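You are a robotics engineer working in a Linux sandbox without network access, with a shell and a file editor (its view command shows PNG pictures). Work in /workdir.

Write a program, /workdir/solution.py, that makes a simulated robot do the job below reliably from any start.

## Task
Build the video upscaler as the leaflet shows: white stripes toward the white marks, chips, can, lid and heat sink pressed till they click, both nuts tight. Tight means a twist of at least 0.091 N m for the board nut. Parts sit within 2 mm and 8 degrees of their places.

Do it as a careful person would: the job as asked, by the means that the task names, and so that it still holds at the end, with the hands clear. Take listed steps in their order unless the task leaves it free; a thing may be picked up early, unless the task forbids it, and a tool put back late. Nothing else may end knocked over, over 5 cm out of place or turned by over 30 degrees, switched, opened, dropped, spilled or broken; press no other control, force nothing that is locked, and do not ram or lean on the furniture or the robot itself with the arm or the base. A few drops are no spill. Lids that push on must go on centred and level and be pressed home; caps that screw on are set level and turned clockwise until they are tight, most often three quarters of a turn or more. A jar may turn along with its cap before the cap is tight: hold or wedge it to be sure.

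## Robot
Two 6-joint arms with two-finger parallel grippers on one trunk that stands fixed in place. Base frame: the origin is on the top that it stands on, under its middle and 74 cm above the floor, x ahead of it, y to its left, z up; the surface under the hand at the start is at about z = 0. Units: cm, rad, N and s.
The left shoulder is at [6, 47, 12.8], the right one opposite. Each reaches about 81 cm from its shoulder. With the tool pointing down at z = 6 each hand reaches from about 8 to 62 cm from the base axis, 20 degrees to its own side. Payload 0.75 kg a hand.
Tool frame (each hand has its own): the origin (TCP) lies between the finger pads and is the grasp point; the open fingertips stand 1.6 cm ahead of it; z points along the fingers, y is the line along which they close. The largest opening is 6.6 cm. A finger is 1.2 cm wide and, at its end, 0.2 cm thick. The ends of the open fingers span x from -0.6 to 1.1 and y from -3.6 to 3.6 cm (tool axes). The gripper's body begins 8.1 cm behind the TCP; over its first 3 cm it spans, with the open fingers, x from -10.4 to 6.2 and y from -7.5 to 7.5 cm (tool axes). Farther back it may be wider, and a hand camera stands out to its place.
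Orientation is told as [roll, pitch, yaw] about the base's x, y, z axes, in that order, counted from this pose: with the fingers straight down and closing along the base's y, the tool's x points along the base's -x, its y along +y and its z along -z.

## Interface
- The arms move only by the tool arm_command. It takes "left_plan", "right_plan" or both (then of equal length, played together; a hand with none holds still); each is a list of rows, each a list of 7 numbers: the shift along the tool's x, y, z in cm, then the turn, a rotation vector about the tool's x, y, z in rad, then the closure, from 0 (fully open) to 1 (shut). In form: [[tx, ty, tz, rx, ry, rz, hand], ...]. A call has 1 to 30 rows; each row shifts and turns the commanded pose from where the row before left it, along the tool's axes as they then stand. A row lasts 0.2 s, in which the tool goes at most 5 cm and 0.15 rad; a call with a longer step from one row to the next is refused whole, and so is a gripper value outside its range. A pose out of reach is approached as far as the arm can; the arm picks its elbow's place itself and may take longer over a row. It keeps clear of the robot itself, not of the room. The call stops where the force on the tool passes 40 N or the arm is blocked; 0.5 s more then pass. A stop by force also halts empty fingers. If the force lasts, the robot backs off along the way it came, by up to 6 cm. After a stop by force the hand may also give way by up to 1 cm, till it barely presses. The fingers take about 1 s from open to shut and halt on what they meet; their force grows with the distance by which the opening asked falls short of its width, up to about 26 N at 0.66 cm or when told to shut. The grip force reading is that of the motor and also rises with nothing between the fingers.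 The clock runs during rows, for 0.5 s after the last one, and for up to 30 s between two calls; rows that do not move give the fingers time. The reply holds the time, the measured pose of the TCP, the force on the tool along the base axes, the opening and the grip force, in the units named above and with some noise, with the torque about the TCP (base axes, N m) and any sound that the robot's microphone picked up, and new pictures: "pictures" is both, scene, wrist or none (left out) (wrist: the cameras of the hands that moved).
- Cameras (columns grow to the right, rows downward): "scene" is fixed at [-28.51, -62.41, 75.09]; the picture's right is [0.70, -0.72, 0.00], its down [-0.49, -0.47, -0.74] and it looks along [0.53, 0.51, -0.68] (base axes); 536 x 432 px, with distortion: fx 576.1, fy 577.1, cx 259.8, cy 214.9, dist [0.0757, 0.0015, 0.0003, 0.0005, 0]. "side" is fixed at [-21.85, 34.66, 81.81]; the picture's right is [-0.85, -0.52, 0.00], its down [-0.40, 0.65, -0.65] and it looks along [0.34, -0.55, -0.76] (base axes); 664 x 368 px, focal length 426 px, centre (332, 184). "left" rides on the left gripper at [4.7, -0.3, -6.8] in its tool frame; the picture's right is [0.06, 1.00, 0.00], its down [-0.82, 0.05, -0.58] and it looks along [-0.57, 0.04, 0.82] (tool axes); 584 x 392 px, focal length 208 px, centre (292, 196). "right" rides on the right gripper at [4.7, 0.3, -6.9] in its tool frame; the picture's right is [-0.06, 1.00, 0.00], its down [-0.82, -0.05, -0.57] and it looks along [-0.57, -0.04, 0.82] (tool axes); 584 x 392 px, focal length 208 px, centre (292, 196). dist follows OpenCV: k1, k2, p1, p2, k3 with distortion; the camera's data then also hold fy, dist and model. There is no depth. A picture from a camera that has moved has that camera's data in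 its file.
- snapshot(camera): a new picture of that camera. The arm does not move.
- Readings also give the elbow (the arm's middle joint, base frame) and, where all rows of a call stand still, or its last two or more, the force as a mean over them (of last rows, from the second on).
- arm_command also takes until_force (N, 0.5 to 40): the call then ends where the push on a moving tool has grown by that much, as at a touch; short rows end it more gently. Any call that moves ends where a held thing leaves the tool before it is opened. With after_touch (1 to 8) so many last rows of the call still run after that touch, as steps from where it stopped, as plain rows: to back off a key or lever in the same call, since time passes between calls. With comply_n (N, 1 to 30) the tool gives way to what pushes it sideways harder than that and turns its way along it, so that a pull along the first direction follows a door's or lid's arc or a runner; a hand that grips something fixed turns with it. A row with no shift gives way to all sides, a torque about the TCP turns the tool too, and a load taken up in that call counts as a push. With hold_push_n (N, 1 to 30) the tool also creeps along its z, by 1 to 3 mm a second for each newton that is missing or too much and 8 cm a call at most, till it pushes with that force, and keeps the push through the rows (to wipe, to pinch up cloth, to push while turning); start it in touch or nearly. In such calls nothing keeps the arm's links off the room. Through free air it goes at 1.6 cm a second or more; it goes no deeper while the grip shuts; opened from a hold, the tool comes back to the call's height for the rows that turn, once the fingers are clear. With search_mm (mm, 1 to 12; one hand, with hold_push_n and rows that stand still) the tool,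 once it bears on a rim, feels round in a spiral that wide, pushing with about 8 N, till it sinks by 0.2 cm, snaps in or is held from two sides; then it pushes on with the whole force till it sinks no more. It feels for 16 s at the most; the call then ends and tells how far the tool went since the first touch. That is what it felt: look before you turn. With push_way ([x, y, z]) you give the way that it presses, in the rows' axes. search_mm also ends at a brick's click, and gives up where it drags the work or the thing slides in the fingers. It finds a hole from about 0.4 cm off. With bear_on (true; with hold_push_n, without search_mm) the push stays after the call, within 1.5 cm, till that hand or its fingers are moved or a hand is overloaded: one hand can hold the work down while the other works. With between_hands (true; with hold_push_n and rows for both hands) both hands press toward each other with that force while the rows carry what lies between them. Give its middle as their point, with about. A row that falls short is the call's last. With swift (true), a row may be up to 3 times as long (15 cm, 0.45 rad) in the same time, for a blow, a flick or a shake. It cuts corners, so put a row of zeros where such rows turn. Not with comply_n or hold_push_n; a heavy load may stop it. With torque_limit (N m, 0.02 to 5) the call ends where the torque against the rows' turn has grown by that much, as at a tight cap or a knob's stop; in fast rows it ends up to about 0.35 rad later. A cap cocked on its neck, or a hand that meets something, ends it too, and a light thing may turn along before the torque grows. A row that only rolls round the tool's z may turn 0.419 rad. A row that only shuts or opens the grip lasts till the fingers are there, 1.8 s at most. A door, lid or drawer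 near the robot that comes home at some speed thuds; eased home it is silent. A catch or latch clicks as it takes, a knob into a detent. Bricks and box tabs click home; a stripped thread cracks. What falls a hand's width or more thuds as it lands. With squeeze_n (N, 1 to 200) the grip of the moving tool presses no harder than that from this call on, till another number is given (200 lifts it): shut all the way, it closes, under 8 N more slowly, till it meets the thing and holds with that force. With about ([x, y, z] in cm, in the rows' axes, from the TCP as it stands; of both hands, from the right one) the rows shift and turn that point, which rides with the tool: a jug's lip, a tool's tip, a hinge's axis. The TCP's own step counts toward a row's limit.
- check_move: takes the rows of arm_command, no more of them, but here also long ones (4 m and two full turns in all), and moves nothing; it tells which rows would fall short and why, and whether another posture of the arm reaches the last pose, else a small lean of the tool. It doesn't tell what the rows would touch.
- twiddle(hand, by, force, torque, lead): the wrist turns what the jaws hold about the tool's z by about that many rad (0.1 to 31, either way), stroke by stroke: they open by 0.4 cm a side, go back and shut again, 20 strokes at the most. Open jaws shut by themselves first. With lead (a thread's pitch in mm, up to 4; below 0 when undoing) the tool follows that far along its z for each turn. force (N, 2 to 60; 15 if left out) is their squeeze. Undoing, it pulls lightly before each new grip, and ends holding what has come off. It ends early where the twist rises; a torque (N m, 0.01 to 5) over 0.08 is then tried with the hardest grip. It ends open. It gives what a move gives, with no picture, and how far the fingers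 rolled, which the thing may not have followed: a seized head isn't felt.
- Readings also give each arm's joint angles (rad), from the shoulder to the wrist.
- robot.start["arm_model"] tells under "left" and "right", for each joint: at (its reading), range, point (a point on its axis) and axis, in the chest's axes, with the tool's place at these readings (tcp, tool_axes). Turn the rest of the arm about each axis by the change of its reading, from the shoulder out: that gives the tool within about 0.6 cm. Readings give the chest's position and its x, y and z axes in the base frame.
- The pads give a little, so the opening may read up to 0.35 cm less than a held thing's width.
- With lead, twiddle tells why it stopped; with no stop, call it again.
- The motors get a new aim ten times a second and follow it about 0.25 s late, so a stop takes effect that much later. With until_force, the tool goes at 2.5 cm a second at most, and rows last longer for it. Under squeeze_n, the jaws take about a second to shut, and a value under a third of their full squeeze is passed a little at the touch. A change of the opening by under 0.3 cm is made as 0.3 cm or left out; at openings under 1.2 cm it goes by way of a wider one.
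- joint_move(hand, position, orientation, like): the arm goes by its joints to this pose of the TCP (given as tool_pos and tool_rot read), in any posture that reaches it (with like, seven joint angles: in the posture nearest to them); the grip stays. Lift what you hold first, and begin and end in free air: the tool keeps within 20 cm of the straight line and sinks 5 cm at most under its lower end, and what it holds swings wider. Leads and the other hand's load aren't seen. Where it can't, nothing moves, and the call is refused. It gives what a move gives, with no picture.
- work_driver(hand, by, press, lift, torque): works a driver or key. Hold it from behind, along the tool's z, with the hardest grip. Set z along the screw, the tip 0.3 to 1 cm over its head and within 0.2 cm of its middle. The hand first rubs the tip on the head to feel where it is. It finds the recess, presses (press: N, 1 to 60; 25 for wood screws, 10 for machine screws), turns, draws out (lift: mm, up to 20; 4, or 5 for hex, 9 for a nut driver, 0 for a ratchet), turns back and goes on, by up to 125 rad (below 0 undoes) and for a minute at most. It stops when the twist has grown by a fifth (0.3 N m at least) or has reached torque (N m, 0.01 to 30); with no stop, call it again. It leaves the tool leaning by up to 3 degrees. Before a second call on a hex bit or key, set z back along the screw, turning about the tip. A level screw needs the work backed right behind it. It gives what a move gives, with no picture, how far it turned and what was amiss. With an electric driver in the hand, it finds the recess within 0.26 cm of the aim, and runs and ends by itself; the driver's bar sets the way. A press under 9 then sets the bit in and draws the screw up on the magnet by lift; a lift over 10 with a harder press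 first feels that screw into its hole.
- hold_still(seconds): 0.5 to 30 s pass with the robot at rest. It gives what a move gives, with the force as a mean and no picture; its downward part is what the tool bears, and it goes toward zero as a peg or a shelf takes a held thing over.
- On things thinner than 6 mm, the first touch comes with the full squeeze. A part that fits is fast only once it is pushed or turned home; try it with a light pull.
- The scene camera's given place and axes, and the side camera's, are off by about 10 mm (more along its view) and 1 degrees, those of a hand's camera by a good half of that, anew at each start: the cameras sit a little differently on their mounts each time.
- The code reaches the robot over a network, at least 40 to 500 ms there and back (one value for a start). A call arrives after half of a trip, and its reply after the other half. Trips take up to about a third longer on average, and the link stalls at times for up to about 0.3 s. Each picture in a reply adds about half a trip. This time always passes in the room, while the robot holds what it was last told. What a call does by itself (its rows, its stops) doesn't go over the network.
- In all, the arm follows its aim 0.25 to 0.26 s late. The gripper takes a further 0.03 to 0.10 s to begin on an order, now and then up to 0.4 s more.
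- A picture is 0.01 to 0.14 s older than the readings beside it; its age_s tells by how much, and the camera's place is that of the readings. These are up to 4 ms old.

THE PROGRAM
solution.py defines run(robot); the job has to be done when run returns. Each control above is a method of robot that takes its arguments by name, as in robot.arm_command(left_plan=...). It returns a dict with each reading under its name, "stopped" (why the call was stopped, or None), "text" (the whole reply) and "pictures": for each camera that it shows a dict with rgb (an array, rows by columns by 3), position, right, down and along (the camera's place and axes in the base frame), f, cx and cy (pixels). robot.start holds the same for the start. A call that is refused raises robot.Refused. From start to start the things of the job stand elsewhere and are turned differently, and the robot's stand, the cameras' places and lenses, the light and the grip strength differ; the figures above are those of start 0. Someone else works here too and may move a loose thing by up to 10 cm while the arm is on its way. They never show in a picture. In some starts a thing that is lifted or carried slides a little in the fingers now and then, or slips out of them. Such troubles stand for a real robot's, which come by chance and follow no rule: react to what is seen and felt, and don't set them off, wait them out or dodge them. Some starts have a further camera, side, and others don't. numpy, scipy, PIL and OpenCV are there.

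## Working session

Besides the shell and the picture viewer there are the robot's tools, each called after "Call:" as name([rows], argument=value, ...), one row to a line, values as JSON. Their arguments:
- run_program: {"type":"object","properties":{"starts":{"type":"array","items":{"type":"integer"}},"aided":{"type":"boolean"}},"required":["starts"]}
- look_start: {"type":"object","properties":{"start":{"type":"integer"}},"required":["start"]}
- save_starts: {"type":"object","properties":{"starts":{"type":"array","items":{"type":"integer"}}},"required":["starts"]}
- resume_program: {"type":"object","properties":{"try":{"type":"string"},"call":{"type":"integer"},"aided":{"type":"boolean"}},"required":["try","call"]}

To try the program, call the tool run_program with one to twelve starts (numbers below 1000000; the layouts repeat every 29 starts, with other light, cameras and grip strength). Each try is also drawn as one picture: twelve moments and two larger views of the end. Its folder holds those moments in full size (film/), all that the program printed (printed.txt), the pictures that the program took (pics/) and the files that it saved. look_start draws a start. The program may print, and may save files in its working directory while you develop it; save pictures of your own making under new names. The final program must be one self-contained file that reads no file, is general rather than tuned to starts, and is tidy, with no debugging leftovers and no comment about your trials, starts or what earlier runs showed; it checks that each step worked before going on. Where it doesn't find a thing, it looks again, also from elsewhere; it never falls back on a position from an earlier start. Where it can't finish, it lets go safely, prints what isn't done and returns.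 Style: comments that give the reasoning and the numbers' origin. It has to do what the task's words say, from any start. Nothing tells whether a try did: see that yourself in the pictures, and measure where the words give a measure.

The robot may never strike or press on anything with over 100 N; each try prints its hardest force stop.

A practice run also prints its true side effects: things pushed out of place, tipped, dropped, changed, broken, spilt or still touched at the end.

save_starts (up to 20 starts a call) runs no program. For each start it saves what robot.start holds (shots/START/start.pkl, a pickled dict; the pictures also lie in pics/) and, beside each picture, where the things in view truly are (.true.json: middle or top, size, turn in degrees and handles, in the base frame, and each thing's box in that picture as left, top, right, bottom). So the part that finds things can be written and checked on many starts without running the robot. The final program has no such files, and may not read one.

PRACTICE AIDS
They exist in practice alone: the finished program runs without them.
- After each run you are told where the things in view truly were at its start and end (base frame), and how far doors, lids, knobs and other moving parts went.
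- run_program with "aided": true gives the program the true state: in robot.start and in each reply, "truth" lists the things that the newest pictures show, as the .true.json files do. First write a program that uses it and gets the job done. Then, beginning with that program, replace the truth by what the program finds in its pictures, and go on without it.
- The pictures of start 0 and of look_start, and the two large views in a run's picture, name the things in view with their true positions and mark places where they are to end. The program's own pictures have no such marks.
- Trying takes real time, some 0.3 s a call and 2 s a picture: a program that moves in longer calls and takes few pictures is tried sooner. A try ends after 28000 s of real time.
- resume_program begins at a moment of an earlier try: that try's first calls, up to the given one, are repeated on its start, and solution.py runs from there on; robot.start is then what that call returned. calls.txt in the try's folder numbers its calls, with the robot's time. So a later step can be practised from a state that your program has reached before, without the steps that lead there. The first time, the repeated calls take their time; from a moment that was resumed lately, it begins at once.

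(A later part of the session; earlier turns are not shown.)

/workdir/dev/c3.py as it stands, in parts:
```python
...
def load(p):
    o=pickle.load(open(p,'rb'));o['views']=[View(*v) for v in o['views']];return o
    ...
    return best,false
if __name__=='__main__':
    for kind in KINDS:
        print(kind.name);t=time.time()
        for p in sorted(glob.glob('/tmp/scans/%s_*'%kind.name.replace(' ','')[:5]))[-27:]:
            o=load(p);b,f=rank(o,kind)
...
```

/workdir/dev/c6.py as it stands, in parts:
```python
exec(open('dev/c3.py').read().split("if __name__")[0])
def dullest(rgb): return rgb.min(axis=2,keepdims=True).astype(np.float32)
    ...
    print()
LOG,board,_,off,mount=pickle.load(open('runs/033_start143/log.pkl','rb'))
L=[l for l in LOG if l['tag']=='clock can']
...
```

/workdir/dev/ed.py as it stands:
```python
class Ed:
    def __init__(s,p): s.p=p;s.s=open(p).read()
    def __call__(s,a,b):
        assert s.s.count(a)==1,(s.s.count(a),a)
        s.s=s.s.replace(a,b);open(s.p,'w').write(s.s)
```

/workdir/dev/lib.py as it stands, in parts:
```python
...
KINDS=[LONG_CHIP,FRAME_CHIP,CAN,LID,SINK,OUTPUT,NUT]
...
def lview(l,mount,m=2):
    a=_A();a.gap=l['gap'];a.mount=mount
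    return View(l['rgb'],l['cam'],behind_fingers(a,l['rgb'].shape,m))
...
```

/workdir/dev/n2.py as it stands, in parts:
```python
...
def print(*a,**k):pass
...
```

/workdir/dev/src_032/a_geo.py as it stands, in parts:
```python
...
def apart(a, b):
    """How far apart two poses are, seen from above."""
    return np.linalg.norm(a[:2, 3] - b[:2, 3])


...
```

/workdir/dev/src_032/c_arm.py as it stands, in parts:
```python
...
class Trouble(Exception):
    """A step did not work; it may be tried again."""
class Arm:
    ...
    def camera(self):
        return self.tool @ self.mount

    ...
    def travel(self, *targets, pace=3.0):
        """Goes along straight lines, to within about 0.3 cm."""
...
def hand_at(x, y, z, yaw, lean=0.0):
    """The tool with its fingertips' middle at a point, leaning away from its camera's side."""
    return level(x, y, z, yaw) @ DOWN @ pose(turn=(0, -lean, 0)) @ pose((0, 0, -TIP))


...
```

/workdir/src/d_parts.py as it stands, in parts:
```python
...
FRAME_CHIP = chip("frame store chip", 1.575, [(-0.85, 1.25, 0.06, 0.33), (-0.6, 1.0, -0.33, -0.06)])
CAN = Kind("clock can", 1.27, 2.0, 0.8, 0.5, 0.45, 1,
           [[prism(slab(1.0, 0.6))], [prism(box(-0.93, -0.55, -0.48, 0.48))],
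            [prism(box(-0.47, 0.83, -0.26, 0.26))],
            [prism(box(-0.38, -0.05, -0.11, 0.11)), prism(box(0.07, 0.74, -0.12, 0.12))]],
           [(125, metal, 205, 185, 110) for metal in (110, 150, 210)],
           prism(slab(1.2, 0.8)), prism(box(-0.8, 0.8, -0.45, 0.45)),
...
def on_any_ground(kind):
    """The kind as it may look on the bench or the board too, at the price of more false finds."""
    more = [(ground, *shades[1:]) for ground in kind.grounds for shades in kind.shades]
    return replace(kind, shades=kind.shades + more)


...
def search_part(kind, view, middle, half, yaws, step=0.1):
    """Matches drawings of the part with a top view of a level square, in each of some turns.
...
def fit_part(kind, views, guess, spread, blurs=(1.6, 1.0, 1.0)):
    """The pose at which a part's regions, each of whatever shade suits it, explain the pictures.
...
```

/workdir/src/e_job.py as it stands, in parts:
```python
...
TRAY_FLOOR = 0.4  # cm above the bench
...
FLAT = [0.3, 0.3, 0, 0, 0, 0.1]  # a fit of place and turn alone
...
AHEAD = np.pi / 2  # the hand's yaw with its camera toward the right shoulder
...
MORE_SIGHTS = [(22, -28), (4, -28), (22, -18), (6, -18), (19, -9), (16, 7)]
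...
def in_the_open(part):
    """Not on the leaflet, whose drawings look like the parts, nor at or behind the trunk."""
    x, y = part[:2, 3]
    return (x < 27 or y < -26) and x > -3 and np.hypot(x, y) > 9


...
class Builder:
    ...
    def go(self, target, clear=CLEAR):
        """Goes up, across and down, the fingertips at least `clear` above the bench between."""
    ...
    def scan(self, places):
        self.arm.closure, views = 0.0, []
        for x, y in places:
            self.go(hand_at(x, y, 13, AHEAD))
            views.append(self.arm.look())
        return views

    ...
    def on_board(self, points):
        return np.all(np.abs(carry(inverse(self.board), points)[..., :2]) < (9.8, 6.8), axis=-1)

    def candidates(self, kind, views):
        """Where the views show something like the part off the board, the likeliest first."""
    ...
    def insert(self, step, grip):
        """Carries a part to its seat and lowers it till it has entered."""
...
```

```bash
cd /workdir && cat dev/mv.py; for n in 024 025 027 032 033; do python3 dev/mv.py $n | cut -c1-220; done; python3 - <<'E'
import json,glob,numpy as np
for s in range(0,29):
    fs=glob.glob(f'/workdir/shots/{s}/pics/*scene*.true.json')+glob.glob(f'/workdir/shots/{s}/*scene*.true.json')
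    T=json.load(open(fs[0]))
    T=T if isinstance(T,list) else T.get('things',T)
    print(s,[(u['name'][:7],u['centre'],u['yaw'],u.get('size') if s==0 else '') for u in T if any(k in u['name'] for k in ('upsc','leaf','tray'))])
E
```

```text
import pickle,glob,sys,numpy as np
for r in sorted(sum([glob.glob('runs/%s*'%a) for a in sys.argv[1:]],[])):
    try: L=pickle.load(open(r+'/log.pkl','rb'))[0]
    except Exception: continue
    last={};out=[]
    for l in L:
        for u in l['truth'] or []:
            n=u['name'];c=np.array(u['centre'])
            if n in('frame store chip','board nut'): continue
            if n in last and np.linalg.norm(c-last[n])>1.2 and l['tag']!=n: out.append('%s t%d(%s) %s->%s'%(n[:8],l['t'],l['tag'][:5],last[n],c)) if not (c[1]>-10 and last[n][1]>-10 and n not in('upscaler board','leaflet')) else 0
            last[n]=c
            if l['tag']==n and 'first'+n not in last: last['first'+n]=c
        for u in l['truth'] or []:
            n=u['name'];c=np.array(u['centre'])
            if l['tag']==n and l['gap']>2.5 and 'first'+n in last and c[1]<-12 and 1.2<np.linalg.norm((c-last['first'+n])[:2]): out.append('SELF %s t%d %s->%s'%(n[:8],l['t'],last['first'+n],c));last['first'+n]=c
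    if out: print(r[5:],out[:4])
024_start101 ['upscaler t67(long ) [18.9  3.2  1.7]->[18.4 -0.3  1.7]', 'upscaler t1220(end) [18.4 -0.4  1.7]->[19.   2.8  1.7]']
024_start104 ['upscaler t73(long ) [18.1  4.2  1.7]->[18.1  0.7  1.7]', 'upscaler t1223(end) [18.2  0.8  1.7]->[18.5  4.1  1.7]']
024_start105 ['upscaler t64(long ) [16.1  4.7  1.7]->[17.1  0.3  1.7]', 'upscaler t1105(end) [16.9  0.4  1.7]->[16.4  4.7  1.7]']
024_start106 ['upscaler t64(long ) [18.9  4.7  1.7]->[18.8  0.3  1.7]', 'upscaler t1141(end) [18.6  0.2  1.7]->[19.   4.5  1.7]']
024_start107 ['leaflet t140(frame) [41.1  2.  13.3]->[42.6  1.9 13.3]']
024_start111 ['upscaler t79(long ) [18.5  1.4  1.7]->[19.7 -1.4  1.7]', 'upscaler t1287(end) [19.4 -1.6  1.7]->[18.6  1.1  1.7]']
024_start114 ['upscaler t68(long ) [13.7  7.4  1.7]->[16.6  1.3  1.7]', 'upscaler t1056(end) [16.7  1.1  1.7]->[14.   6.9  1.7]']
024_start116 ['upscaler t62(long ) [17.9  5.4  1.7]->[17.2 -0.4  1.7]', 'upscaler t1429(end) [17.4  0.1  1.7]->[18.3  5.5  1.7]']
025_start100 ['upscaler t1083(board) [15.3 -0.2  2. ]->[ 17.3 -10.5   2.4]', 'output b t1083(board) [16.  -6.8  3.4]->[ 18.9 -17.    4.2]', 'clock ca t1083(board) [11.1 -0.1  2.3]->[ 13.2 -11.1   2.9]', 'shield l t1083(b
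025_start102 ['upscaler t67(long ) [13.9  4.3  1.7]->[16.4  0.3  1.7]', 'upscaler t1103(end) [16.5  0.6  1.7]->[14.3  4.4  1.7]']
025_start103 ['upscaler t1370(board) [16.3  0.2  1.7]->[16.   1.6  1.7]', 'upscaler t1450(board) [16.   1.5  1.9]->[ 11.8 -21.7   3. ]', 'output b t1450(board) [17.5 -5.   3.4]->[ 13.8 -28.1   4. ]', 'long sca t1450(boar
025_start109 ['upscaler t64(long ) [15.4  1.2  1.7]->[17.6  0.5  1.7]']
025_start112 ['upscaler t75(long ) [15.  -0.2  1.7]->[16.9 -0.2  1.7]', 'SELF output b t588 [ 11.  -31.5   1.1]->[ 10.2 -25.8   1.1]']
025_start115 ['upscaler t65(long ) [18.3  5.1  1.7]->[17.9 -0.2  1.7]', 'upscaler t1011(end) [17.9  0.   1.7]->[18.5  5.   1.7]']
025_start116 ['upscaler t62(long ) [17.9  5.4  1.7]->[16.7 -0.5  1.7]', 'upscaler t1147(end) [16.6 -0.4  1.7]->[17.7  5.1  1.7]']
025_start117 ['upscaler t73(long ) [17.3  3.8  1.7]->[16.5  0.4  1.7]', 'upscaler t1486(end) [16.7  0.2  1.7]->[17.6  3.3  1.7]']
025_start119 ['upscaler t62(long ) [18.8  2.   1.7]->[18.5  0.4  1.7]']
027_start117 ['upscaler t72(long ) [17.3  3.8  1.7]->[16.5  0.4  1.7]', 'heat sin t242(frame) [ 12.9 -25.5   1.5]->[ 15.9 -27.6   1.5]', 'chip tra t1115(board) [ 13.1 -25.9   0.7]->[ 10.  -13.1   2.7]']
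027_start121 ['upscaler t1468(board) [17.   1.7  1.7]->[17.6  2.8  1.7]']
027_start125 ['upscaler t81(long ) [13.3 10.1  1.7]->[15.9  1.3  1.7]', 'upscaler t1316(end) [15.6  0.7  1.7]->[13.9  9.6  1.7]']
027_start126 ['upscaler t64(long ) [15.2 -1.   1.7]->[17.4 -1.1  1.7]']
027_start127 ['upscaler t67(long ) [16.3  3.7  1.7]->[18.4  0.   1.7]', 'upscaler t1014(end) [18.2  0.3  1.7]->[16.2  4.2  1.7]']
032_start117 ['upscaler t72(long ) [17.3  3.8  1.7]->[16.2  0.4  1.7]', 'heat sin t179(frame) [ 12.9 -25.6   1.5]->[ 16.6 -26.6   1.5]', 'upscaler t1502(end) [15.9  0.5  1.7]->[16.7  3.8  1.7]']
032_start121 ['SELF clock ca t606 [  3.8 -18.9   1.3]->[ 30.6 -37.3   0.4]']
032_start128 ['upscaler t67(long ) [16.7  5.4  1.7]->[16.3  0.9  1.7]', 'upscaler t1375(end) [16.1  1.2  1.7]->[16.8  5.6  1.7]']
032_start129 ['clock ca t474(frame) [  7.9 -17.7   1.3]->[ 10.4 -16.8   1.3]', 'shield l t474(frame) [  7.4 -23.8   0.8]->[  8.8 -22.7   0.8]']
032_start130 ['upscaler t66(long ) [18.9  3.2  1.7]->[18.3 -0.2  1.7]', 'upscaler t334(frame) [18.3 -0.1  1.7]->[19.4  0.7  1.7]']
032_start131 ['upscaler t75(long ) [13.9  4.3  1.7]->[16.5  0.2  1.7]', 'heat sin t314(frame) [  9.5 -21.3   1.5]->[ 14.5 -20.5   1.5]', 'upscaler t1457(end) [16.3  0.5  1.7]->[14.3  4.5  1.7]']
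032_start133 ['upscaler t64(long ) [18.1  4.2  1.7]->[18.1  0.7  1.7]', 'upscaler t1241(end) [18.   0.9  1.7]->[18.3  4.2  1.7]']
032_start134 ['upscaler t74(long ) [16.1  4.7  1.7]->[17.1  0.3  1.7]', 'SELF shield l t636 [  7.2 -24.    0.8]->[  5.5 -21.3   0.8]', 'SELF shield l t717 [  5.5 -21.3   0.8]->[  4.  -21.1   0.8]', 'SELF shield l t815 [ 
032_start135 ['upscaler t77(long ) [18.9  4.7  1.7]->[17.6  0.7  1.7]', 'heat sin t526(shiel) [ 13.8 -25.2   1.5]->[ 17.9 -26.6   1.5]', 'upscaler t1499(end) [17.6  1.   1.7]->[18.7  4.9  1.7]']
033_start129 ['heat sin t493(shiel) [ 12.9 -24.9   1.5]->[ 14.7 -19.4   1.5]']
033_start130 ['upscaler t66(long ) [18.9  3.2  1.7]->[18.3 -0.2  1.7]', 'SELF heat sin t530 [ 12.8 -25.6   1.5]->[ 14.2 -22.2   1.5]', 'upscaler t1295(end) [18.5  0.1  1.7]->[19.1  3.4  1.7]']
033_start134 ['upscaler t78(long ) [16.1  4.7  1.7]->[17.4  0.3  1.7]', 'upscaler t1895(end) [17.6  0.8  1.7]->[16.8  5.3  1.7]']
033_start138 ['upscaler t73(long ) [15.4  1.2  1.7]->[17.1  0.7  1.7]']
033_start140 ['upscaler t65(long ) [18.5  1.4  1.7]->[19.7 -1.5  1.7]', 'heat sin t419(shiel) [ 10.6 -24.6   1.5]->[ 16.7 -23.2   1.5]', 'upscaler t1187(end) [20.  -1.4  1.7]->[19.4  1.3  1.7]']
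033_start141 ['upscaler t77(long ) [15.  -0.2  1.7]->[16.9 -0.1  1.7]']
033_start143 ['upscaler t85(long ) [13.7  7.4  1.7]->[17.1  1.3  1.7]']
033_start144 ['upscaler t76(long ) [18.3  5.1  1.7]->[18.1 -0.3  1.7]', 'upscaler t1517(end) [18.2 -0.2  1.7]->[18.6  5.   1.7]']
033_start145 ['upscaler t68(long ) [17.9  5.4  1.7]->[17.7 -0.4  1.7]', 'upscaler t1376(end) [17.8 -0.3  1.7]->[18.1  5.1  1.7]']
0 [('upscale', [17.9, 5.4, 1.7], -117.0, [19.6, 13.6, 3.3]), ('leaflet', [40.8, -3.0, 13.3], -91.0, [42.0, 19.3, 26.5]), ('chip tr', [11.6, -25.4, 0.7], -103.0, [22.2, 21.2, 1.3])]
1 [('upscale', [17.3, 3.8, 1.7], -72.0, ''), ('chip tr', [13.4, -25.9, 0.7], -96.0, ''), ('leaflet', [42.0, 0.0, 13.3], -94.0, '')]
2 [('upscale', [18.4, -0.2, 1.7], -75.0, ''), ('chip tr', [13.0, -25.0, 0.7], -90.0, ''), ('leaflet', [39.7, -2.8, 13.3], -90.0, '')]
3 [('upscale', [18.8, 2.0, 1.7], -87.0, ''), ('chip tr', [15.1, -25.3, 0.7], -89.0, ''), ('leaflet', [41.7, -1.9, 13.3], -91.0, '')]
4 [('upscale', [15.8, 0.1, 1.7], -96.0, ''), ('leaflet', [40.9, 0.2, 13.3], -93.0, ''), ('chip tr', [13.6, -25.1, 0.7], -87.0, '')]
5 [('upscale', [17.1, 1.5, 1.7], -91.0, ''), ('chip tr', [11.3, -24.4, 0.7], -84.0, ''), ('leaflet', [42.7, -4.4, 13.3], -97.0, '')]
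6 [('upscale', [16.9, -0.3, 1.7], -90.0, ''), ('chip tr', [15.0, -25.8, 0.7], -99.0, '')]
7 [('upscale', [18.9, -1.3, 1.7], -95.0, ''), ('chip tr', [15.1, -25.0, 0.7], -87.0, '')]
8 [('upscale', [18.5, 0.6, 1.7], -78.0, ''), ('chip tr', [13.5, -25.8, 0.7], -93.0, ''), ('leaflet', [42.8, -1.1, 13.3], -102.0, '')]
9 [('upscale', [13.3, 10.1, 1.7], -92.0, ''), ('chip tr', [10.1, -21.6, 0.7], -84.0, ''), ('leaflet', [34.1, 0.7, 13.3], -89.0, '')]
10 [('upscale', [15.2, -1.0, 1.7], -98.0, ''), ('chip tr', [12.5, -25.7, 0.7], -92.0, ''), ('leaflet', [42.3, -2.0, 13.3], -88.0, '')]
11 [('upscale', [16.3, 3.7, 1.7], -84.0, ''), ('leaflet', [41.2, 1.8, 13.3], -78.0, ''), ('chip tr', [10.3, -24.8, 0.7], -88.0, '')]
12 [('upscale', [16.6, 5.4, 1.7], -77.0, ''), ('leaflet', [40.5, 1.8, 13.3], -88.0, ''), ('chip tr', [12.6, -25.2, 0.7], -94.0, '')]
13 [('upscale', [15.5, -0.2, 1.7], -85.0, ''), ('chip tr', [13.5, -25.2, 0.7], -102.0, '')]
14 [('upscale', [18.9, 3.2, 1.7], -101.0, ''), ('chip tr', [13.3, -25.9, 0.7], -98.0, ''), ('leaflet', [39.5, -2.6, 13.3], -89.0, '')]
15 [('upscale', [13.9, 4.3, 1.7], -94.0, ''), ('leaflet', [35.8, 4.5, 13.3], -93.0, ''), ('chip tr', [10.0, -21.6, 0.7], -94.0, '')]
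16 [('upscale', [16.3, 0.2, 1.7], -79.0, ''), ('chip tr', [10.8, -25.5, 0.7], -89.0, ''), ('leaflet', [41.4, -1.2, 13.3], -95.0, '')]
17 [('upscale', [18.1, 4.2, 1.7], -83.0, ''), ('chip tr', [14.8, -25.6, 0.7], -103.0, ''), ('leaflet', [40.8, -2.6, 13.3], -93.0, '')]
18 [('upscale', [16.1, 4.7, 1.7], -102.0, ''), ('chip tr', [13.3, -24.0, 0.7], -89.0, '')]
19 [('upscale', [18.9, 4.7, 1.7], -99.0, ''), ('chip tr', [14.4, -25.4, 0.7], -94.0, ''), ('leaflet', [40.2, -4.2, 13.3], -85.0, '')]
20 [('upscale', [17.1, -1.5, 1.7], -87.0, ''), ('leaflet', [41.1, 2.1, 13.3], -94.0, ''), ('chip tr', [11.3, -25.2, 0.7], -90.0, '')]
21 [('upscale', [16.8, -0.1, 1.7], -95.0, ''), ('chip tr', [13.5, -24.9, 0.7], -97.0, '')]
22 [('upscale', [15.4, 1.2, 1.7], -99.0, ''), ('chip tr', [12.3, -24.4, 0.7], -86.0, '')]
23 [('upscale', [18.9, 0.3, 1.7], -87.0, ''), ('chip tr', [13.2, -24.6, 0.7], -94.0, ''), ('leaflet', [39.2, -1.7, 13.3], -95.0, '')]
24 [('upscale', [18.5, 1.4, 1.7], -126.0, ''), ('chip tr', [11.2, -24.6, 0.7], -88.0, ''), ('leaflet', [42.5, -5.5, 13.3], -93.0, '')]
25 [('upscale', [15.0, -0.2, 1.7], -97.0, ''), ('chip tr', [14.2, -25.7, 0.7], -98.0, ''), ('leaflet', [40.0, 0.2, 13.3], -89.0, '')]
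26 [('upscale', [15.5, -0.9, 1.7], -83.0, ''), ('chip tr', [11.7, -24.8, 0.7], -86.0, ''), ('leaflet', [41.0, -2.3, 13.3], -77.0, '')]
27 [('upscale', [13.7, 7.4, 1.7], -85.0, ''), ('chip tr', [7.9, -21.4, 0.7], -84.0, ''), ('leaflet', [36.5, 4.4, 13.3], -96.0, '')]
28 [('upscale', [18.3, 5.1, 1.7], -110.0, ''), ('chip tr', [12.6, -25.2, 0.7], -107.0, ''), ('leaflet', [42.2, -2.7, 13.3], -97.0, '')]
```

```bash
cd /workdir && cat > dev/c7.py <<'E'
exec(open('dev/c3.py').read().split("if __name__")[0])
def cands(o,kind):
    b=Builder.__new__(Builder);b.board=o['board']
    turns = np.arange(-1.5, 1.6, 0.15) - AHEAD if kind.symmetry else [-AHEAD]
    found=[]
    for view in o['views']:
        middle = (*view.camera[:2, 3] + (0, 4), TRAY_FLOOR + kind.stand + kind.tall)
        found+=[(s,p,view) for s,p in search_part(kind,view,middle,16,turns) if s>kind.least-.2 and in_the_open(p) and not b.on_board(p[:3,3])]
    found.sort(key=lambda f:-f[0]);return found
for kind in (CAN,):
  for p in sorted(glob.glob('/tmp/scans/%s_*'%kind.name.replace(' ','')[:5])):
    o=load(p);T=[];F=[]
    for s,P,v in cands(o,on_any_ground(kind)):
        Q,step=fit_part(kind,[v],P,FLAT)
        true=any(np.linalg.norm(P[:2,3]-u['centre'][:2])<1.7 for u in o['truth'])
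        (T if true else F).append('%.2f/%.0f'%(s,step))
    print(p[-8:-4],'T',*T,'  F',*F[:12])
E
python3 dev/c7.py
```

```text
_100 T 0.73/-144 0.66/-161 0.65/-195   F 0.70/2 0.69/4 0.67/1 0.65/4 0.65/-6 0.64/-3 0.63/5 0.62/23 0.62/-1 0.60/-5 0.60/7 0.59/4
_105 T 0.87/-42 0.82/-59   F 0.75/-1 0.72/1 0.71/1 0.70/0 0.70/2 0.69/-2 0.68/1 0.67/-13 0.67/-46 0.66/-3 0.66/3 0.64/-139
_106 T 0.87/-57 0.82/-38 0.80/-43   F 0.74/-1 0.73/0 0.70/3 0.70/1 0.69/-2 0.69/25 0.69/-4 0.67/-4 0.66/0
_107 T 0.82/-118 0.64/-217   F 0.72/-2 0.71/2 0.69/-1 0.68/2 0.67/2 0.67/2 0.66/2 0.65/-2 0.64/-2 0.58/0
_117 T 0.85/-100 0.73/-145 0.72/-177   F 0.74/0 0.70/1 0.69/-1 0.69/1 0.65/1 0.64/-1 0.64/1 0.64/-2 0.63/4 0.60/-2 0.60/2
_118 T 0.87/-78 0.82/-90 0.73/-90   F 0.74/0 0.72/3 0.70/-1 0.70/12 0.69/-2 0.67/2 0.66/4 0.66/-26 0.64/-0 0.63/-14
_121 T 0.88/-67 0.77/-63   F 0.74/-1 0.72/5 0.71/1 0.69/0 0.69/-3 0.69/2 0.66/3 0.66/12 0.65/-7 0.65/-47 0.63/-4 0.63/8
_122 T 0.83/-127 0.79/-152 0.78/-175   F 0.70/1 0.68/-0 0.68/3 0.68/1 0.67/7 0.66/3 0.64/-3 0.64/-2 0.61/1
_128 T 0.82/-133 0.76/-111 0.75/-158   F 0.72/0 0.69/1 0.68/-19 0.67/3 0.66/-2 0.65/2 0.65/-2 0.64/-2 0.64/2 0.62/9 0.62/-1 0.59/-40
_129 T 0.89/-46 0.80/-110 0.78/-116   F 0.72/-1 0.71/3 0.70/2 0.70/1 0.69/22 0.69/-2 0.68/-4 0.66/-0 0.66/-28 0.63/-4 0.62/25 0.61/1
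_130 T 0.84/-90 0.80/-92 0.70/-95   F 0.75/-2 0.70/-1 0.68/-3 0.68/-1 0.65/3 0.65/-14 0.64/5 0.64/2 0.63/2 0.62/-6
_131 T 0.66/-170   F 0.72/-3 0.70/-1 0.67/-2 0.65/0 0.65/-9 0.64/-7 0.64/6 0.63/5 0.63/5 0.63/-46 0.62/-5 0.62/-3
_132 T 0.80/-110 0.66/-168   F 0.72/0 0.70/-4 0.67/-3 0.67/-2 0.66/9 0.65/0 0.65/2 0.64/-1 0.62/52 0.62/3 0.59/-4 0.58/1
_133 T 0.83/-100 0.82/59 0.79/-86   F 0.75/-1 0.70/2 0.70/-3 0.69/0 0.69/6 0.67/-1 0.66/15 0.66/3 0.65/40
_134 T 0.85/-89 0.74/-102   F 0.72/-2 0.68/-70 0.68/3 0.67/-1 0.66/3 0.66/-25 0.66/13 0.65/-25 0.65/-24 0.64/-10 0.64/-7 0.64/-90
_135 T 0.86/-86 0.83/-84 0.80/-92   F 0.72/1 0.70/-1 0.69/1 0.69/-6 0.69/2 0.67/0 0.66/2 0.65/-20 0.64/-12
_136 T 0.80/-106 0.62/-172   F 0.70/1 0.69/-6 0.66/-2 0.65/3 0.65/10 0.64/-3 0.64/-9 0.63/-4 0.62/2 0.61/-0 0.60/48 0.59/-1
_137 T 0.84/-76 0.80/-87 0.79/-44   F 0.75/-0 0.73/-1 0.70/-3 0.69/3 0.69/0 0.69/-4 0.68/2 0.66/1
_138 T 0.82/-92 0.67/-116   F 0.75/-2 0.70/4 0.69/-2 0.67/2 0.66/1 0.65/-2 0.65/2 0.65/-0 0.64/-7 0.62/-1 0.62/-4 0.62/4
_139 T 0.82/-60 0.74/-52 0.69/-30   F 0.74/-0 0.73/-2 0.70/3 0.67/6 0.67/-14 0.66/2 0.66/-0 0.65/-33 0.65/-33
_140 T 0.82/-87   F 0.71/-1 0.70/1 0.69/1 0.68/1 0.67/-1 0.66/11 0.65/2 0.64/6 0.64/1 0.64/-1 0.64/3 0.63/0
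_141 T 0.84/-88 0.73/-111 0.72/-79   F 0.73/2 0.70/-2 0.70/-2 0.70/2 0.69/-1 0.69/3 0.65/-17 0.65/1 0.65/3 0.65/3 0.62/-1
_142 T 0.79/-101 0.65/-164   F 0.71/-1 0.70/4 0.70/5 0.69/-2 0.67/-3 0.66/3 0.65/14 0.65/-1 0.64/0 0.62/-1 0.60/4 0.59/0
_143 T   F 0.71/16 0.69/8 0.69/-0 0.68/5 0.68/2 0.68/5 0.67/5 0.67/1 0.67/5 0.66/1 0.65/-26 0.65/1
_144 T 0.82/-96 0.81/-105 0.78/-67   F 0.74/1 0.71/-2 0.71/-2 0.70/5 0.69/3 0.68/5 0.68/2 0.67/-9 0.66/-5 0.65/8 0.64/17
_145 T 0.83/-123 0.75/-163 0.64/-141   F 0.70/0 0.68/1 0.68/1 0.67/4 0.66/-23 0.65/0 0.65/-0 0.63/-0 0.63/2 0.62/-11 0.61/-6
ck_9 T 0.65/-181   F 0.72/8 0.70/-0 0.69/5 0.67/0 0.67/0 0.66/21 0.65/3 0.64/-1 0.63/3 0.62/4 0.61/19 0.60/-13
```

```bash
cd /workdir && sed -n '116,131p' runs/033_start143/dbg.txt | cut -c1-420; grep -c SHORT runs/03[23]*/dbg.txt; grep -h SHORT runs/024_start114/dbg.txt runs/027_start125/dbg.txt runs/032_start131/dbg.txt | head -20; grep -n -A3 -B3 '^ *[0-9]*.* 9[67][0-9]\.' runs/033_start143/calls.txt | cut -c1-200 | head -30
```

```text
 recog 0.63 -0 0.73 [  4.061 -27.771   1.7  ] -174.8
  SHORT [ -0.834 -12.589   6.9  ] [-0.656  1.17   0.021  0.003  0.001  0.068]
 recog 0.78 -69 0.79 [ -0.376 -15.71    1.7  ] -85.0
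  SHORT [ -0.376 -15.71    5.3  ] [-0.421  1.091  0.326  0.003  0.002  0.061]
 recog 0.76 -89 0.87 [ -0.4   -15.785   1.7  ] -84.4
 recog 0.77 -94 0.87 [ -0.407 -15.72    1.599] -84.3
  SHORT [ -0.407 -15.72    4.199] [-0.42   1.246  0.285  0.008  0.001  0.062]
  down 11  (14 -125 116|0) (5 -69 104|0) (-6 -36 89|1) (-4 -2 76|0) (-6 -1 71|0) (-5 5 58|1) (9 13 57|0) (10 22 54|1) (5 33 40|2) (1 20 21|2) (-8 8 10|1) (-6 0 0|2) [-9. -2. -2.]
 pick z 1.60 closing [-0.016 -0.026 -0.001] held [-0.03   0.046  0.007 -0.004 -0.009 -0.001] 0.76 1.17
  SHORT [ -0.481 -15.752   3.742] [-0.183  0.803 -0.019 -0.006 -0.003  0.06 ]
  SHORT [11.981  1.478  5.363] [-1.245  2.3    0.693  0.016 -0.003  0.065]
  reset [-0.019  0.071 -0.06   0.002  0.    -0.001] None
Trouble: the hand does not get where it should
  TRUTH 984.7 [('upscal', [17.1, 1.4, 1.7], -81.0, 0), ('clock ', [14.1, -1.1, 3.0], -85.0, 1)]
  down 15  (25 5 213|2) (-2 0 190|1) (-12 2 178|2) (-1 2 161|1) (-2 1 144|2) (-2 1 141|3) (-3 -3 122|2) (-3 -4 114|2) (-2 1 94|0) (-1 -2 85|2) (0 4 66|3) (-1 3 59|2) (-1 -5 39|2) (-1 -5 26|2) (0 1 11|1) (3 0 2|4) [-5.  1.  0.]
  reset [-0.018  0.06   0.008  0.004  0.001 -0.   ] None
runs/032_start100/dbg.txt:1
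runs/032_start117/dbg.txt:2
runs/032_start121/dbg.txt:2
runs/032_start128/dbg.txt:1
runs/032_start129/dbg.txt:8
runs/032_start130/dbg.txt:1
runs/032_start131/dbg.txt:3
runs/032_start132/dbg.txt:1
runs/032_start133/dbg.txt:2
runs/032_start134/dbg.txt:1
runs/032_start135/dbg.txt:1
runs/032_start136/dbg.txt:1
runs/033_start129/dbg.txt:2
runs/033_start130/dbg.txt:4
runs/033_start134/dbg.txt:3
runs/033_start137/dbg.txt:1
runs/033_start138/dbg.txt:3
runs/033_start139/dbg.txt:2
runs/033_start140/dbg.txt:1
runs/033_start141/dbg.txt:3
runs/033_start142/dbg.txt:1
runs/033_start143/dbg.txt:6
runs/033_start144/dbg.txt:1
runs/033_start145/dbg.txt:2
  SHORT [20.528 -6.424  7.905] [-0.128 -0.336 -0.859 -0.022  0.009 -0.014]
  SHORT [11.766 -6.26   7.707] [-0.028 -0.277 -0.83  -0.02   0.003 -0.015]
  SHORT [13.443 -2.541  4.636] [-1.034  0.387  0.228  0.009  0.01   0.031]
510-510 955.0 s arm_command
511-511 957.2 s arm_command
512-512 958.4 s arm_command
513:513 960.6 s arm_command
514:514 961.8 s arm_command
515:515 963.0 s arm_command
516:516 964.1 s arm_command
517:517 965.3 s arm_command
518:518 966.5 s arm_command
519:519 967.6 s arm_command
520:520 968.8 s arm_command
521:521 969.9 s arm_command
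522:522 971.0 s arm_command
523:523 972.1 s arm_command
524:524 973.2 s arm_command
525:525 974.3 s arm_command
526:526 975.6 s arm_command
527:527 976.7 s arm_command
528:528 978.6 s arm_command
529-529 982.5 s arm_command
530-530 983.6 s joint_move
531-531 984.7 s arm_command
```

```bash
cd /workdir && grep SHORT runs/03[23]*/dbg.txt | cut -c6-140
```

```text
032_start100/dbg.txt:  SHORT [21.588 -6.708  7.848] [-0.11  -0.269 -0.801 -0.02   0.008 -0.015]
032_start117/dbg.txt:  SHORT [23.731 -5.266  7.33 ] [ 0.349 -0.425 -0.898 -0.026  0.008 -0.026]
032_start117/dbg.txt:  SHORT [23.228 -5.273  7.9  ] [-0.138 -0.397 -0.907 -0.024  0.01  -0.015]
032_start121/dbg.txt:  SHORT [22.346 -6.373  7.772] [-0.13  -0.225 -0.934 -0.018  0.011 -0.012]
032_start121/dbg.txt:  SHORT [13.179 -5.774  7.913] [-0.077 -0.12  -0.889 -0.021  0.001 -0.019]
032_start128/dbg.txt:  SHORT [22.293 -5.174  7.842] [-0.093 -0.338 -0.896 -0.02   0.008 -0.012]
032_start129/dbg.txt:  SHORT [13.203 -5.225  9.977] [-0.103 -0.239 -0.812 -0.02   0.005  0.003]
032_start129/dbg.txt:  SHORT [14.34  -0.672  6.476] [-0.063 -0.268 -0.859 -0.028  0.004  0.001]
032_start129/dbg.txt:  SHORT [ 18.951 -39.453   5.15 ] [-0.595 -0.921 -0.526 -0.001  0.007 -0.024]
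032_start129/dbg.txt:  SHORT [ 19.032 -36.556   4.85 ] [-0.443 -0.751 -0.401 -0.005  0.008 -0.016]
032_start129/dbg.txt:  SHORT [ 19.031 -36.582   6.715] [-1.504  0.348 -6.729 -0.001  0.007 -0.015]
032_start129/dbg.txt:  SHORT [ 18.34  -39.286   5.15 ] [-0.53  -1.273 -0.731 -0.005  0.009 -0.026]
032_start129/dbg.txt:  SHORT [ 19.032 -36.556   4.85 ] [-0.43  -1.141 -0.685 -0.006  0.003 -0.026]
032_start129/dbg.txt:  SHORT [ 19.059 -36.591   6.596] [ -3.933  -0.533 -14.355   0.005   0.016  -0.04 ]
032_start130/dbg.txt:  SHORT [15.48  -9.036  9.957] [-0.078 -0.423 -0.719 -0.02   0.005  0.001]
032_start131/dbg.txt:  SHORT [20.528 -6.424  7.905] [-0.128 -0.336 -0.859 -0.022  0.009 -0.014]
032_start131/dbg.txt:  SHORT [11.766 -6.26   7.707] [-0.028 -0.277 -0.83  -0.02   0.003 -0.015]
032_start131/dbg.txt:  SHORT [13.443 -2.541  4.636] [-1.034  0.387  0.228  0.009  0.01   0.031]
032_start132/dbg.txt:  SHORT [23.211 -5.628  7.918] [-0.148 -0.291 -0.916 -0.022  0.01  -0.009]
032_start133/dbg.txt:  SHORT [22.466 -5.849  7.86 ] [-0.067 -0.29  -0.914 -0.022  0.01  -0.006]
032_start133/dbg.txt:  SHORT [13.741 -6.795  7.866] [-0.07  -0.274 -0.832 -0.025  0.008 -0.013]
032_start134/dbg.txt:  SHORT [17.65   6.34   5.323] [ 0.078  0.49   0.652  0.016 -0.001 -0.002]
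032_start135/dbg.txt:  SHORT [20.178 -6.756  7.766] [-0.116 -0.244 -0.761 -0.02   0.006 -0.026]
032_start136/dbg.txt:  SHORT [22.145 -8.338  7.887] [-0.113 -0.246 -0.825 -0.02   0.009 -0.015]
033_start129/dbg.txt:  SHORT [21.581 -6.797  7.815] [-0.111 -0.249 -0.861 -0.023  0.008 -0.014]
033_start129/dbg.txt:  SHORT [12.837 -7.602  7.838] [-0.056 -0.363 -0.741 -0.022  0.006 -0.015]
033_start130/dbg.txt:  SHORT [22.78   4.548  5.305] [ 0.024  0.366  0.823  0.017 -0.005 -0.001]
033_start130/dbg.txt:  SHORT [21.267 -7.13   6.416] [-0.001  0.311  0.768  0.013 -0.002  0.   ]
033_start130/dbg.txt:  SHORT [21.365 -7.01   7.791] [-0.087 -0.315 -0.831 -0.023  0.007 -0.011]
033_start130/dbg.txt:  SHORT [12.773 -5.416  7.917] [-0.021 -0.414 -0.858 -0.023  0.005 -0.018]
033_start134/dbg.txt:  SHORT [20.14  -6.738  7.917] [-0.029 -0.353 -0.777 -0.024  0.006 -0.014]
033_start134/dbg.txt:  SHORT [11.903 -5.08   7.847] [-0.053 -0.308 -0.757 -0.022  0.001 -0.02 ]
033_start134/dbg.txt:  SHORT [15.016 -1.25   4.756] [-0.864  0.515  0.02   0.011  0.001  0.019]
033_start137/dbg.txt:  SHORT [20.397 -7.25   7.805] [-0.039 -0.166 -0.792 -0.021  0.006 -0.007]
033_start138/dbg.txt:  SHORT [15.88  -6.304  3.109] [ 0.942 -0.198  0.019  0.001 -0.003 -0.036]
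033_start138/dbg.txt:  SHORT [20.533 -6.673  7.856] [-0.099 -0.334 -0.84  -0.022  0.008 -0.014]
033_start138/dbg.txt:  SHORT [11.785 -5.664  7.965] [-0.033 -0.417 -0.72  -0.023  0.    -0.017]
033_start139/dbg.txt:  SHORT [24.441 -6.225  7.799] [-0.125 -0.314 -0.895 -0.021  0.007 -0.011]
033_start139/dbg.txt:  SHORT [15.755 -6.555  7.926] [-0.08  -0.258 -0.881 -0.024  0.008 -0.009]
033_start140/dbg.txt:  SHORT [19.236 -0.698  5.498] [ 0.339  0.474  0.564  0.017 -0.004 -0.005]
033_start141/dbg.txt:  SHORT [15.944 -6.895  3.366] [ 1.24  -0.062 -0.023  0.003 -0.011 -0.035]
033_start141/dbg.txt:  SHORT [20.732 -7.148  7.867] [-0.192 -0.321 -0.808 -0.02   0.007 -0.017]
033_start141/dbg.txt:  SHORT [11.947 -6.653  7.81 ] [ 0.013 -0.349 -0.806 -0.026  0.004 -0.009]
033_start142/dbg.txt:  SHORT [21.282 -7.252  7.879] [-0.172 -0.241 -0.88  -0.022  0.008 -0.012]
033_start143/dbg.txt:  SHORT [16.833 -4.913  3.222] [ 0.814 -0.212  0.089 -0.005 -0.002 -0.023]
033_start143/dbg.txt:  SHORT [ -0.834 -12.589   6.9  ] [-0.656  1.17   0.021  0.003  0.001  0.068]
033_start143/dbg.txt:  SHORT [ -0.376 -15.71    5.3  ] [-0.421  1.091  0.326  0.003  0.002  0.061]
033_start143/dbg.txt:  SHORT [ -0.407 -15.72    4.199] [-0.42   1.246  0.285  0.008  0.001  0.062]
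033_start143/dbg.txt:  SHORT [ -0.481 -15.752   3.742] [-0.183  0.803 -0.019 -0.006 -0.003  0.06 ]
033_start143/dbg.txt:  SHORT [11.981  1.478  5.363] [-1.245  2.3    0.693  0.016 -0.003  0.065]
033_start144/dbg.txt:  SHORT [16.2   -6.704  6.538] [ 0.62   0.408  0.31   0.007  0.002 -0.005]
033_start145/dbg.txt:  SHORT [20.278 -8.702  7.807] [-0.15  -0.268 -0.744 -0.02   0.008 -0.013]
033_start145/dbg.txt:  SHORT [12.406 -4.892  7.832] [-0.093 -0.267 -0.767 -0.025  0.004 -0.014]
```

```bash
cd /workdir && cp -r src dev/src_033 && python3 - <<'E'
import sys;sys.path.insert(0,'dev')
from ed import Ed
r=Ed('src/c_arm.py')
r('''    def travel(self, *targets, pace=3.0):
        """Goes along straight lines, to within about 0.3 cm."""''','''    def travel(self, *targets, pace=3.0, slack=2.5):
        """Goes along straight lines. Returns whether it has got within `slack` cm of the end."""''')
r('''np.linalg.norm(miss[:3]) < 2.5 and np.linalg.norm(miss[3:]) < 0.12:''','''np.linalg.norm(miss[:3]) < slack and np.linalg.norm(miss[3:]) < slack / 22:''')
r=Ed('src/d_parts.py')
r('''    channel: object = grey
''','''    channel: object = grey

    def is_marked(self, contrast):
        return contrast * self.mark >= self.mark ** 2
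''')
r('''    for _ in range(4):
        j, i = np.unravel_index(best''','''    for _ in range(8):
        j, i = np.unravel_index(best''')
r=Ed('src/e_job.py')
r('''        if not self.arm.travel(*way, target):
            raise Trouble(self.arm.reply["stopped"] or "the hand does not get where it should")
''','''        # Friction leaves the hand up to 1 cm off; with more, it goes again from a fresh aim.
        if not self.arm.travel(*way, target, slack=1.1):
            if self.arm.reply["stopped"] or not self.arm.travel(target):
                raise Trouble(self.arm.reply["stopped"] or "the hand does not get where it should")
''')
r('''return (x < 27 or y < -26)''','''return (x < 25 or y < -26)''')
r('''    part, step = fit_part(kind, [view], part, FLAT)
    print(' recog %.2f %.0f %.2f'%(likeness,step,''','''    part, contrast = fit_part(kind, [view], part, FLAT)
    print(' recog %.2f %.0f %.2f'%(likeness,contrast,''')
r('''likeness * (step * kind.mark >= kind.mark ** 2), part''','''likeness * kind.is_marked(contrast), part''')
r('''    def scan(self, places):
''','''    def scan(self, places, height=13):
''')
r('''            self.go(hand_at(x, y, 13, AHEAD))
            views.append''','''            self.go(hand_at(x, y, height, AHEAD))
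            views.append''')
r('''            found += [(likeness, part)
                      for likeness, part in search_part(kind, view, middle, 16, turns)
                      if likeness > kind.least - 0.2 and in_the_open(part)
                      and not self.on_board(part[:3, 3])]
''','''            for likeness, part in search_part(kind, view, middle, 16, turns):
                if (likeness > kind.least - 0.2 and in_the_open(part)
                        and not self.on_board(part[:3, 3])):
                    # Foam blocks and rims can have a part's outline, but they lack its mark.
                    contrast = fit_part(kind, [view], part, FLAT)[1]
                    found.append((likeness + 0.25 * kind.is_marked(contrast), part))
''')
r('''self.scans + self.scan(places)):''','''self.scans + self.scan(places, 9)):''')
r('''MORE_SIGHTS = [(22, -28), (4, -28), (22, -18), (6, -18), (19, -9), (16, 7)]''','''MORE_SIGHTS = [(20, -28), (12, -26), (5, -24), (5, -17), (12, -18), (20, -19), (18, -9), (16, 7)]''')
E
cat > dev/c8.py <<'E'
exec(open('dev/c3.py').read().split("if __name__")[0])
def rank2(o,kind):
    b=Builder.__new__(Builder);b.board=o['board']
    global print
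    pr=print;print=lambda *a,**k:None
    C=b.candidates(kind,o['views']);print=pr
    tried=[]
    for p in C:
        if any(apart(p,t)<1.5 for t in tried): continue
        tried.append(p)
        if any(np.linalg.norm(p[:2,3]-u['centre'][:2])<1.7 for u in o['truth']): return len(tried)
for kind in KINDS:
    t=time.time()
    print(kind.name,[ (rank2(load(p),kind),rank2(load(p),on_any_ground(kind))) for p in sorted(glob.glob('/tmp/scans/%s_*'%kind.name.replace(' ','')[:5]))[-27:]],time.time()-t)
LOG,board,_,off,mount=pickle.load(open('runs/033_start143/log.pkl','rb'))
L=[l for l in LOG if l['tag']=='clock can' and l['tool'][2,3]>13]
for k in range(0,54,18):
  for n in (6,18):
    o=dict(views=[lview(l,mount) for l in L[k:k+n]],truth=[dict(centre=[0.3,-15.9,1.3])],board=board)
    print(n,rank2(o,CAN),rank2(o,on_any_ground(CAN)))
E
python3 dev/c8.py
```

```text
long scaler chip [(1, 1), (1, 1), (1, 1), (1, 1), (1, 1), (1, 1), (1, 1), (1, 1), (1, 1), (1, 1), (1, 1), (1, 1), (1, 1), (1, 1), (1, 1), (1, 1), (1, 1), (1, 1), (1, 1), (1, 1), (1, 1), (1, 1), (1, 1), (1, 1), (1, 1), (1, 1), (1, 1)] 94.46492552757263
frame store chip [(2, 2), (2, 2), (1, 1), (1, 1), (2, 2), (1, 1), (1, 1), (1, 1), (2, 2), (1, 1), (1, 1), (1, 1), (1, 1), (1, 1), (1, 1), (1, 1), (2, 2), (1, 1), (1, 1), (1, 1), (1, 1), (1, 1), (1, 1), (1, 1), (1, 1), (1, 1), (1, 1)] 97.11208128929138
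clock can [(1, 1), (1, 1), (1, 1), (1, 1), (1, 1), (1, 1), (1, 1), (1, 1), (1, 1), (1, 1), (1, 1), (1, 1), (1, 1), (1, 1), (1, 1), (1, 1), (1, 1), (1, 1), (1, 1), (1, 1), (1, 1), (1, 1), (1, 1), (None, None), (1, 1), (1, 1), (1, 1)] 104.53166699409485
shield lid [(1, 1), (1, 1), (1, 1), (1, 1), (1, 1), (1, 1), (1, 1), (1, 1), (1, 1), (1, 1), (1, 1), (1, 1), (1, 1), (1, 1), (1, 1), (1, 1), (1, 1), (1, 1), (1, 1), (1, 1), (1, 1), (1, 1), (1, 1)] 51.315531730651855
heat sink [(1, 1), (1, 1), (1, 1), (1, 1), (1, 1), (1, 1), (1, 1), (1, 1), (1, 1), (1, 1), (1, 1), (1, 1), (1, 1), (1, 1), (1, 1), (1, 1), (1, 1), (1, 1), (1, 1), (1, 1), (1, 1), (1, 1), (1, 1)] 71.76015448570251
output board [(1, 1), (1, 1), (1, 1), (1, 1), (1, 1), (1, 1), (1, 1), (1, 1), (1, 1), (1, 1), (1, 1), (1, 1), (1, 1), (1, 1), (1, 1), (1, 1), (1, 1), (1, 1), (1, 1), (1, 1), (1, 1), (1, 1), (1, 1), (1, 1)] 59.98476839065552
board nut [(1, 1), (1, 1), (1, 1), (1, 1), (1, 1), (1, 1), (1, 1), (1, 1), (1, 1), (1, 1), (1, 1), (1, 1), (1, 1), (1, 1), (1, 1), (1, 1), (1, 1), (1, 1), (1, 1), (1, 1), (1, 1), (1, 1), (1, 1)] 8.220633506774902
6 None None
18 1 3
6 1 None
18 1 3
6 None None
18 1 None
```

```bash
cd /workdir && python3 - <<'E'
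import sys;sys.path.insert(0,'dev')
from ed import Ed
r=Ed('src/e_job.py')
r('''        """Looks for a part in the tray; then, as it may have been moved, on all the bench."""
        for looks, places, tries in ((kind, [], 2), (on_any_ground(kind), MORE_SIGHTS, 6)):
''','''        """Looks for a part in the tray; then from closer by, as sunlight may bleach it; then,
        as it may have been moved, on all the bench."""
        for looks, places, tries in ((kind, [], 2), (kind, MORE_SIGHTS, 4),
                                     (on_any_ground(kind), MORE_SIGHTS, 5)):
''')
E
sh mk.sh dev/quiet.py; python3 -c "import ast;ast.parse(open('/workdir/solution.py').read())"
```

```text
(no output)
```

Call:
run_program(starts=[143,172,154,160], aided=true)

```text
start 143: the program ran to its end; ended at 1674 s after 1052 calls; force stops 0; side effects: none; picture: runs/034_start143/film.png
truly, at the start (base frame, cm): upscaler board middle [13.7, 7.4, 1.7], turned -85.0 degrees; output board middle [6.1, -27.8, 1.1], turned -84.0 degrees; long scaler chip middle [13.9, -15.8, 1.2], turned -84.0 degrees; frame store chip middle [9.2, -15.2, 1.2], turned -84.0 degrees; frame store chip middle [4.7, -15.7, 1.2], turned -84.0 degrees; clock can middle [0.3, -16.0, 1.3], turned -84.0 degrees; shield lid middle [1.7, -21.8, 0.8], turned -84.0 degrees; heat sink middle [7.2, -21.3, 1.5], turned -84.0 degrees; board nut middle [14.8, -22.7, 1.0], turned -84.0 degrees; board nut middle [15.4, -27.9, 1.0], turned -84.0 degrees; leaflet middle [36.5, 4.4, 13.3], turned -96.0 degrees; chip tray middle [7.9, -21.4, 0.7], turned -84.0 degrees
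truly, at the end (base frame, cm): upscaler board middle [14.1, 7.3, 1.7], turned -84.0 degrees; output board middle [14.8, 0.6, 2.9], turned -84.0 degrees; long scaler chip middle [17.5, 12.7, 1.9], turned -83.0 degrees; frame store chip middle [9.5, 13.1, 1.9], turned -83.0 degrees; frame store chip middle [13.4, 13.5, 1.9], turned -84.0 degrees; clock can middle [9.9, 7.3, 2.0], turned -84.0 degrees; shield lid middle [13.9, 7.5, 1.8], turned -84.0 degrees; heat sink middle [18.4, 6.4, 2.9], turned -84.0 degrees; board nut middle [19.2, 1.1, 3.0], turned -89.0 degrees; board nut middle [10.5, 0.1, 3.0], turned -86.0 degrees; chip tray middle [7.9, -21.4, 0.7], turned -84.0 degrees; leaflet middle [36.5, 4.4, 13.3], turned -96.0 degrees

start 172: the program ran to its end; ended at 1619 s after 1008 calls; force stops 0; side effects: none; picture: runs/034_start172/film.png
truly, at the start (base frame, cm): upscaler board middle [13.7, 7.4, 1.7], turned -85.0 degrees; output board middle [6.1, -27.8, 1.1], turned -84.0 degrees; long scaler chip middle [13.9, -15.8, 1.2], turned -84.0 degrees; frame store chip middle [9.2, -15.2, 1.2], turned -84.0 degrees; frame store chip middle [4.7, -15.7, 1.2], turned -84.0 degrees; clock can middle [0.3, -16.0, 1.3], turned -84.0 degrees; shield lid middle [1.7, -21.8, 0.8], turned -84.0 degrees; heat sink middle [7.3, -21.3, 1.5], turned -84.0 degrees; board nut middle [14.8, -22.7, 1.0], turned -84.0 degrees; board nut middle [15.4, -27.9, 1.0], turned -84.0 degrees; chip tray middle [7.9, -21.4, 0.7], turned -84.0 degrees
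truly, at the end (base frame, cm): upscaler board middle [13.5, 7.5, 1.7], turned -85.0 degrees; output board middle [14.1, 0.8, 2.9], turned -85.0 degrees; long scaler chip middle [17.0, 12.9, 1.9], turned -85.0 degrees; frame store chip middle [12.9, 13.7, 1.9], turned -85.0 degrees; frame store chip middle [9.0, 13.3, 1.9], turned -85.0 degrees; clock can middle [9.3, 7.5, 2.0], turned -85.0 degrees; shield lid middle [13.3, 7.7, 1.8], turned -85.0 degrees; heat sink middle [17.8, 6.5, 2.9], turned -84.0 degrees; board nut middle [18.5, 1.2, 3.0], turned -90.0 degrees; board nut middle [9.8, 0.3, 3.0], turned -91.0 degrees; chip tray middle [7.9, -21.4, 0.7], turned -84.0 degrees; leaflet middle [36.5, 4.4, 13.3], turned -96.0 degrees

start 154: the program ran to its end; ended at 1366 s after 1090 calls; force stops 0; side effects: none; picture: runs/034_start154/film.png
truly, at the start (base frame, cm): upscaler board middle [13.3, 10.1, 1.7], turned -92.0 degrees; output board middle [8.4, -28.0, 1.1], turned -84.0 degrees; long scaler chip middle [16.1, -15.9, 1.2], turned -84.0 degrees; frame store chip middle [11.4, -15.4, 1.2], turned -84.0 degrees; frame store chip middle [6.9, -15.9, 1.2], turned -84.0 degrees; clock can middle [2.5, -16.2, 1.3], turned -84.0 degrees; shield lid middle [3.9, -22.1, 0.8], turned -84.0 degrees; heat sink middle [9.5, -21.4, 1.5], turned -84.0 degrees; board nut middle [17.1, -22.8, 1.0], turned -84.0 degrees; board nut middle [17.7, -28.0, 1.0], turned -84.0 degrees; chip tray middle [10.1, -21.6, 0.7], turned -84.0 degrees; leaflet middle [34.1, 0.7, 13.3], turned -89.0 degrees
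truly, at the end (base frame, cm): upscaler board middle [13.5, 9.7, 1.7], turned -90.0 degrees; output board middle [13.5, 2.9, 2.9], turned -90.0 degrees; long scaler chip middle [17.5, 14.7, 1.9], turned -90.0 degrees; frame store chip middle [13.4, 15.9, 1.9], turned -90.0 degrees; frame store chip middle [9.4, 15.8, 1.9], turned -90.0 degrees; clock can middle [9.3, 10.0, 2.0], turned -90.0 degrees; shield lid middle [13.3, 9.9, 1.8], turned -90.0 degrees; heat sink middle [17.7, 8.3, 2.9], turned -90.0 degrees; board nut middle [17.9, 2.9, 3.0], turned -99.0 degrees; board nut middle [9.1, 2.8, 3.0], turned -96.0 degrees; chip tray middle [10.2, -21.5, 0.7], turned -84.0 degrees; leaflet middle [34.1, 0.7, 13.3], turned -89.0 degrees

start 160: the program ran to its end; ended at 1643 s after 1018 calls; force stops 0; side effects: none; picture: runs/034_start160/film.png
truly, at the start (base frame, cm): upscaler board middle [13.9, 4.3, 1.7], turned -94.0 degrees; output board middle [7.2, -27.6, 1.1], turned -94.0 degrees; long scaler chip middle [17.0, -17.1, 1.2], turned -94.0 degrees; frame store chip middle [12.5, -15.7, 1.2], turned -94.0 degrees; frame store chip middle [7.9, -15.4, 1.2], turned -94.0 degrees; clock can middle [3.5, -14.9, 1.3], turned -94.0 degrees; shield lid middle [3.9, -20.9, 0.8], turned -94.0 degrees; heat sink middle [9.5, -21.3, 1.5], turned -94.0 degrees; board nut middle [16.7, -24.1, 1.0], turned -94.0 degrees; board nut middle [16.3, -29.2, 1.0], turned -94.0 degrees; leaflet middle [35.8, 4.5, 13.3], turned -93.0 degrees; chip tray middle [10.0, -21.6, 0.7], turned -94.0 degrees
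truly, at the end (base frame, cm): upscaler board middle [14.3, 4.3, 1.7], turned -93.0 degrees; output board middle [13.9, -2.4, 2.9], turned -93.0 degrees; long scaler chip middle [18.6, 9.1, 1.9], turned -93.0 degrees; frame store chip middle [14.7, 10.5, 1.9], turned -93.0 degrees; frame store chip middle [10.7, 10.8, 1.9], turned -93.0 degrees; clock can middle [10.2, 5.0, 2.0], turned -93.0 degrees; shield lid middle [14.2, 4.5, 2.0], turned -93.0 degrees; heat sink middle [18.4, 2.7, 2.9], turned -93.0 degrees; board nut middle [18.3, -2.7, 3.0], turned -97.0 degrees; board nut middle [9.5, -2.2, 3.0], turned -103.0 degrees; chip tray middle [10.1, -21.5, 0.7], turned -94.0 degrees; leaflet middle [35.8, 4.5, 13.3], turned -93.0 degrees
```

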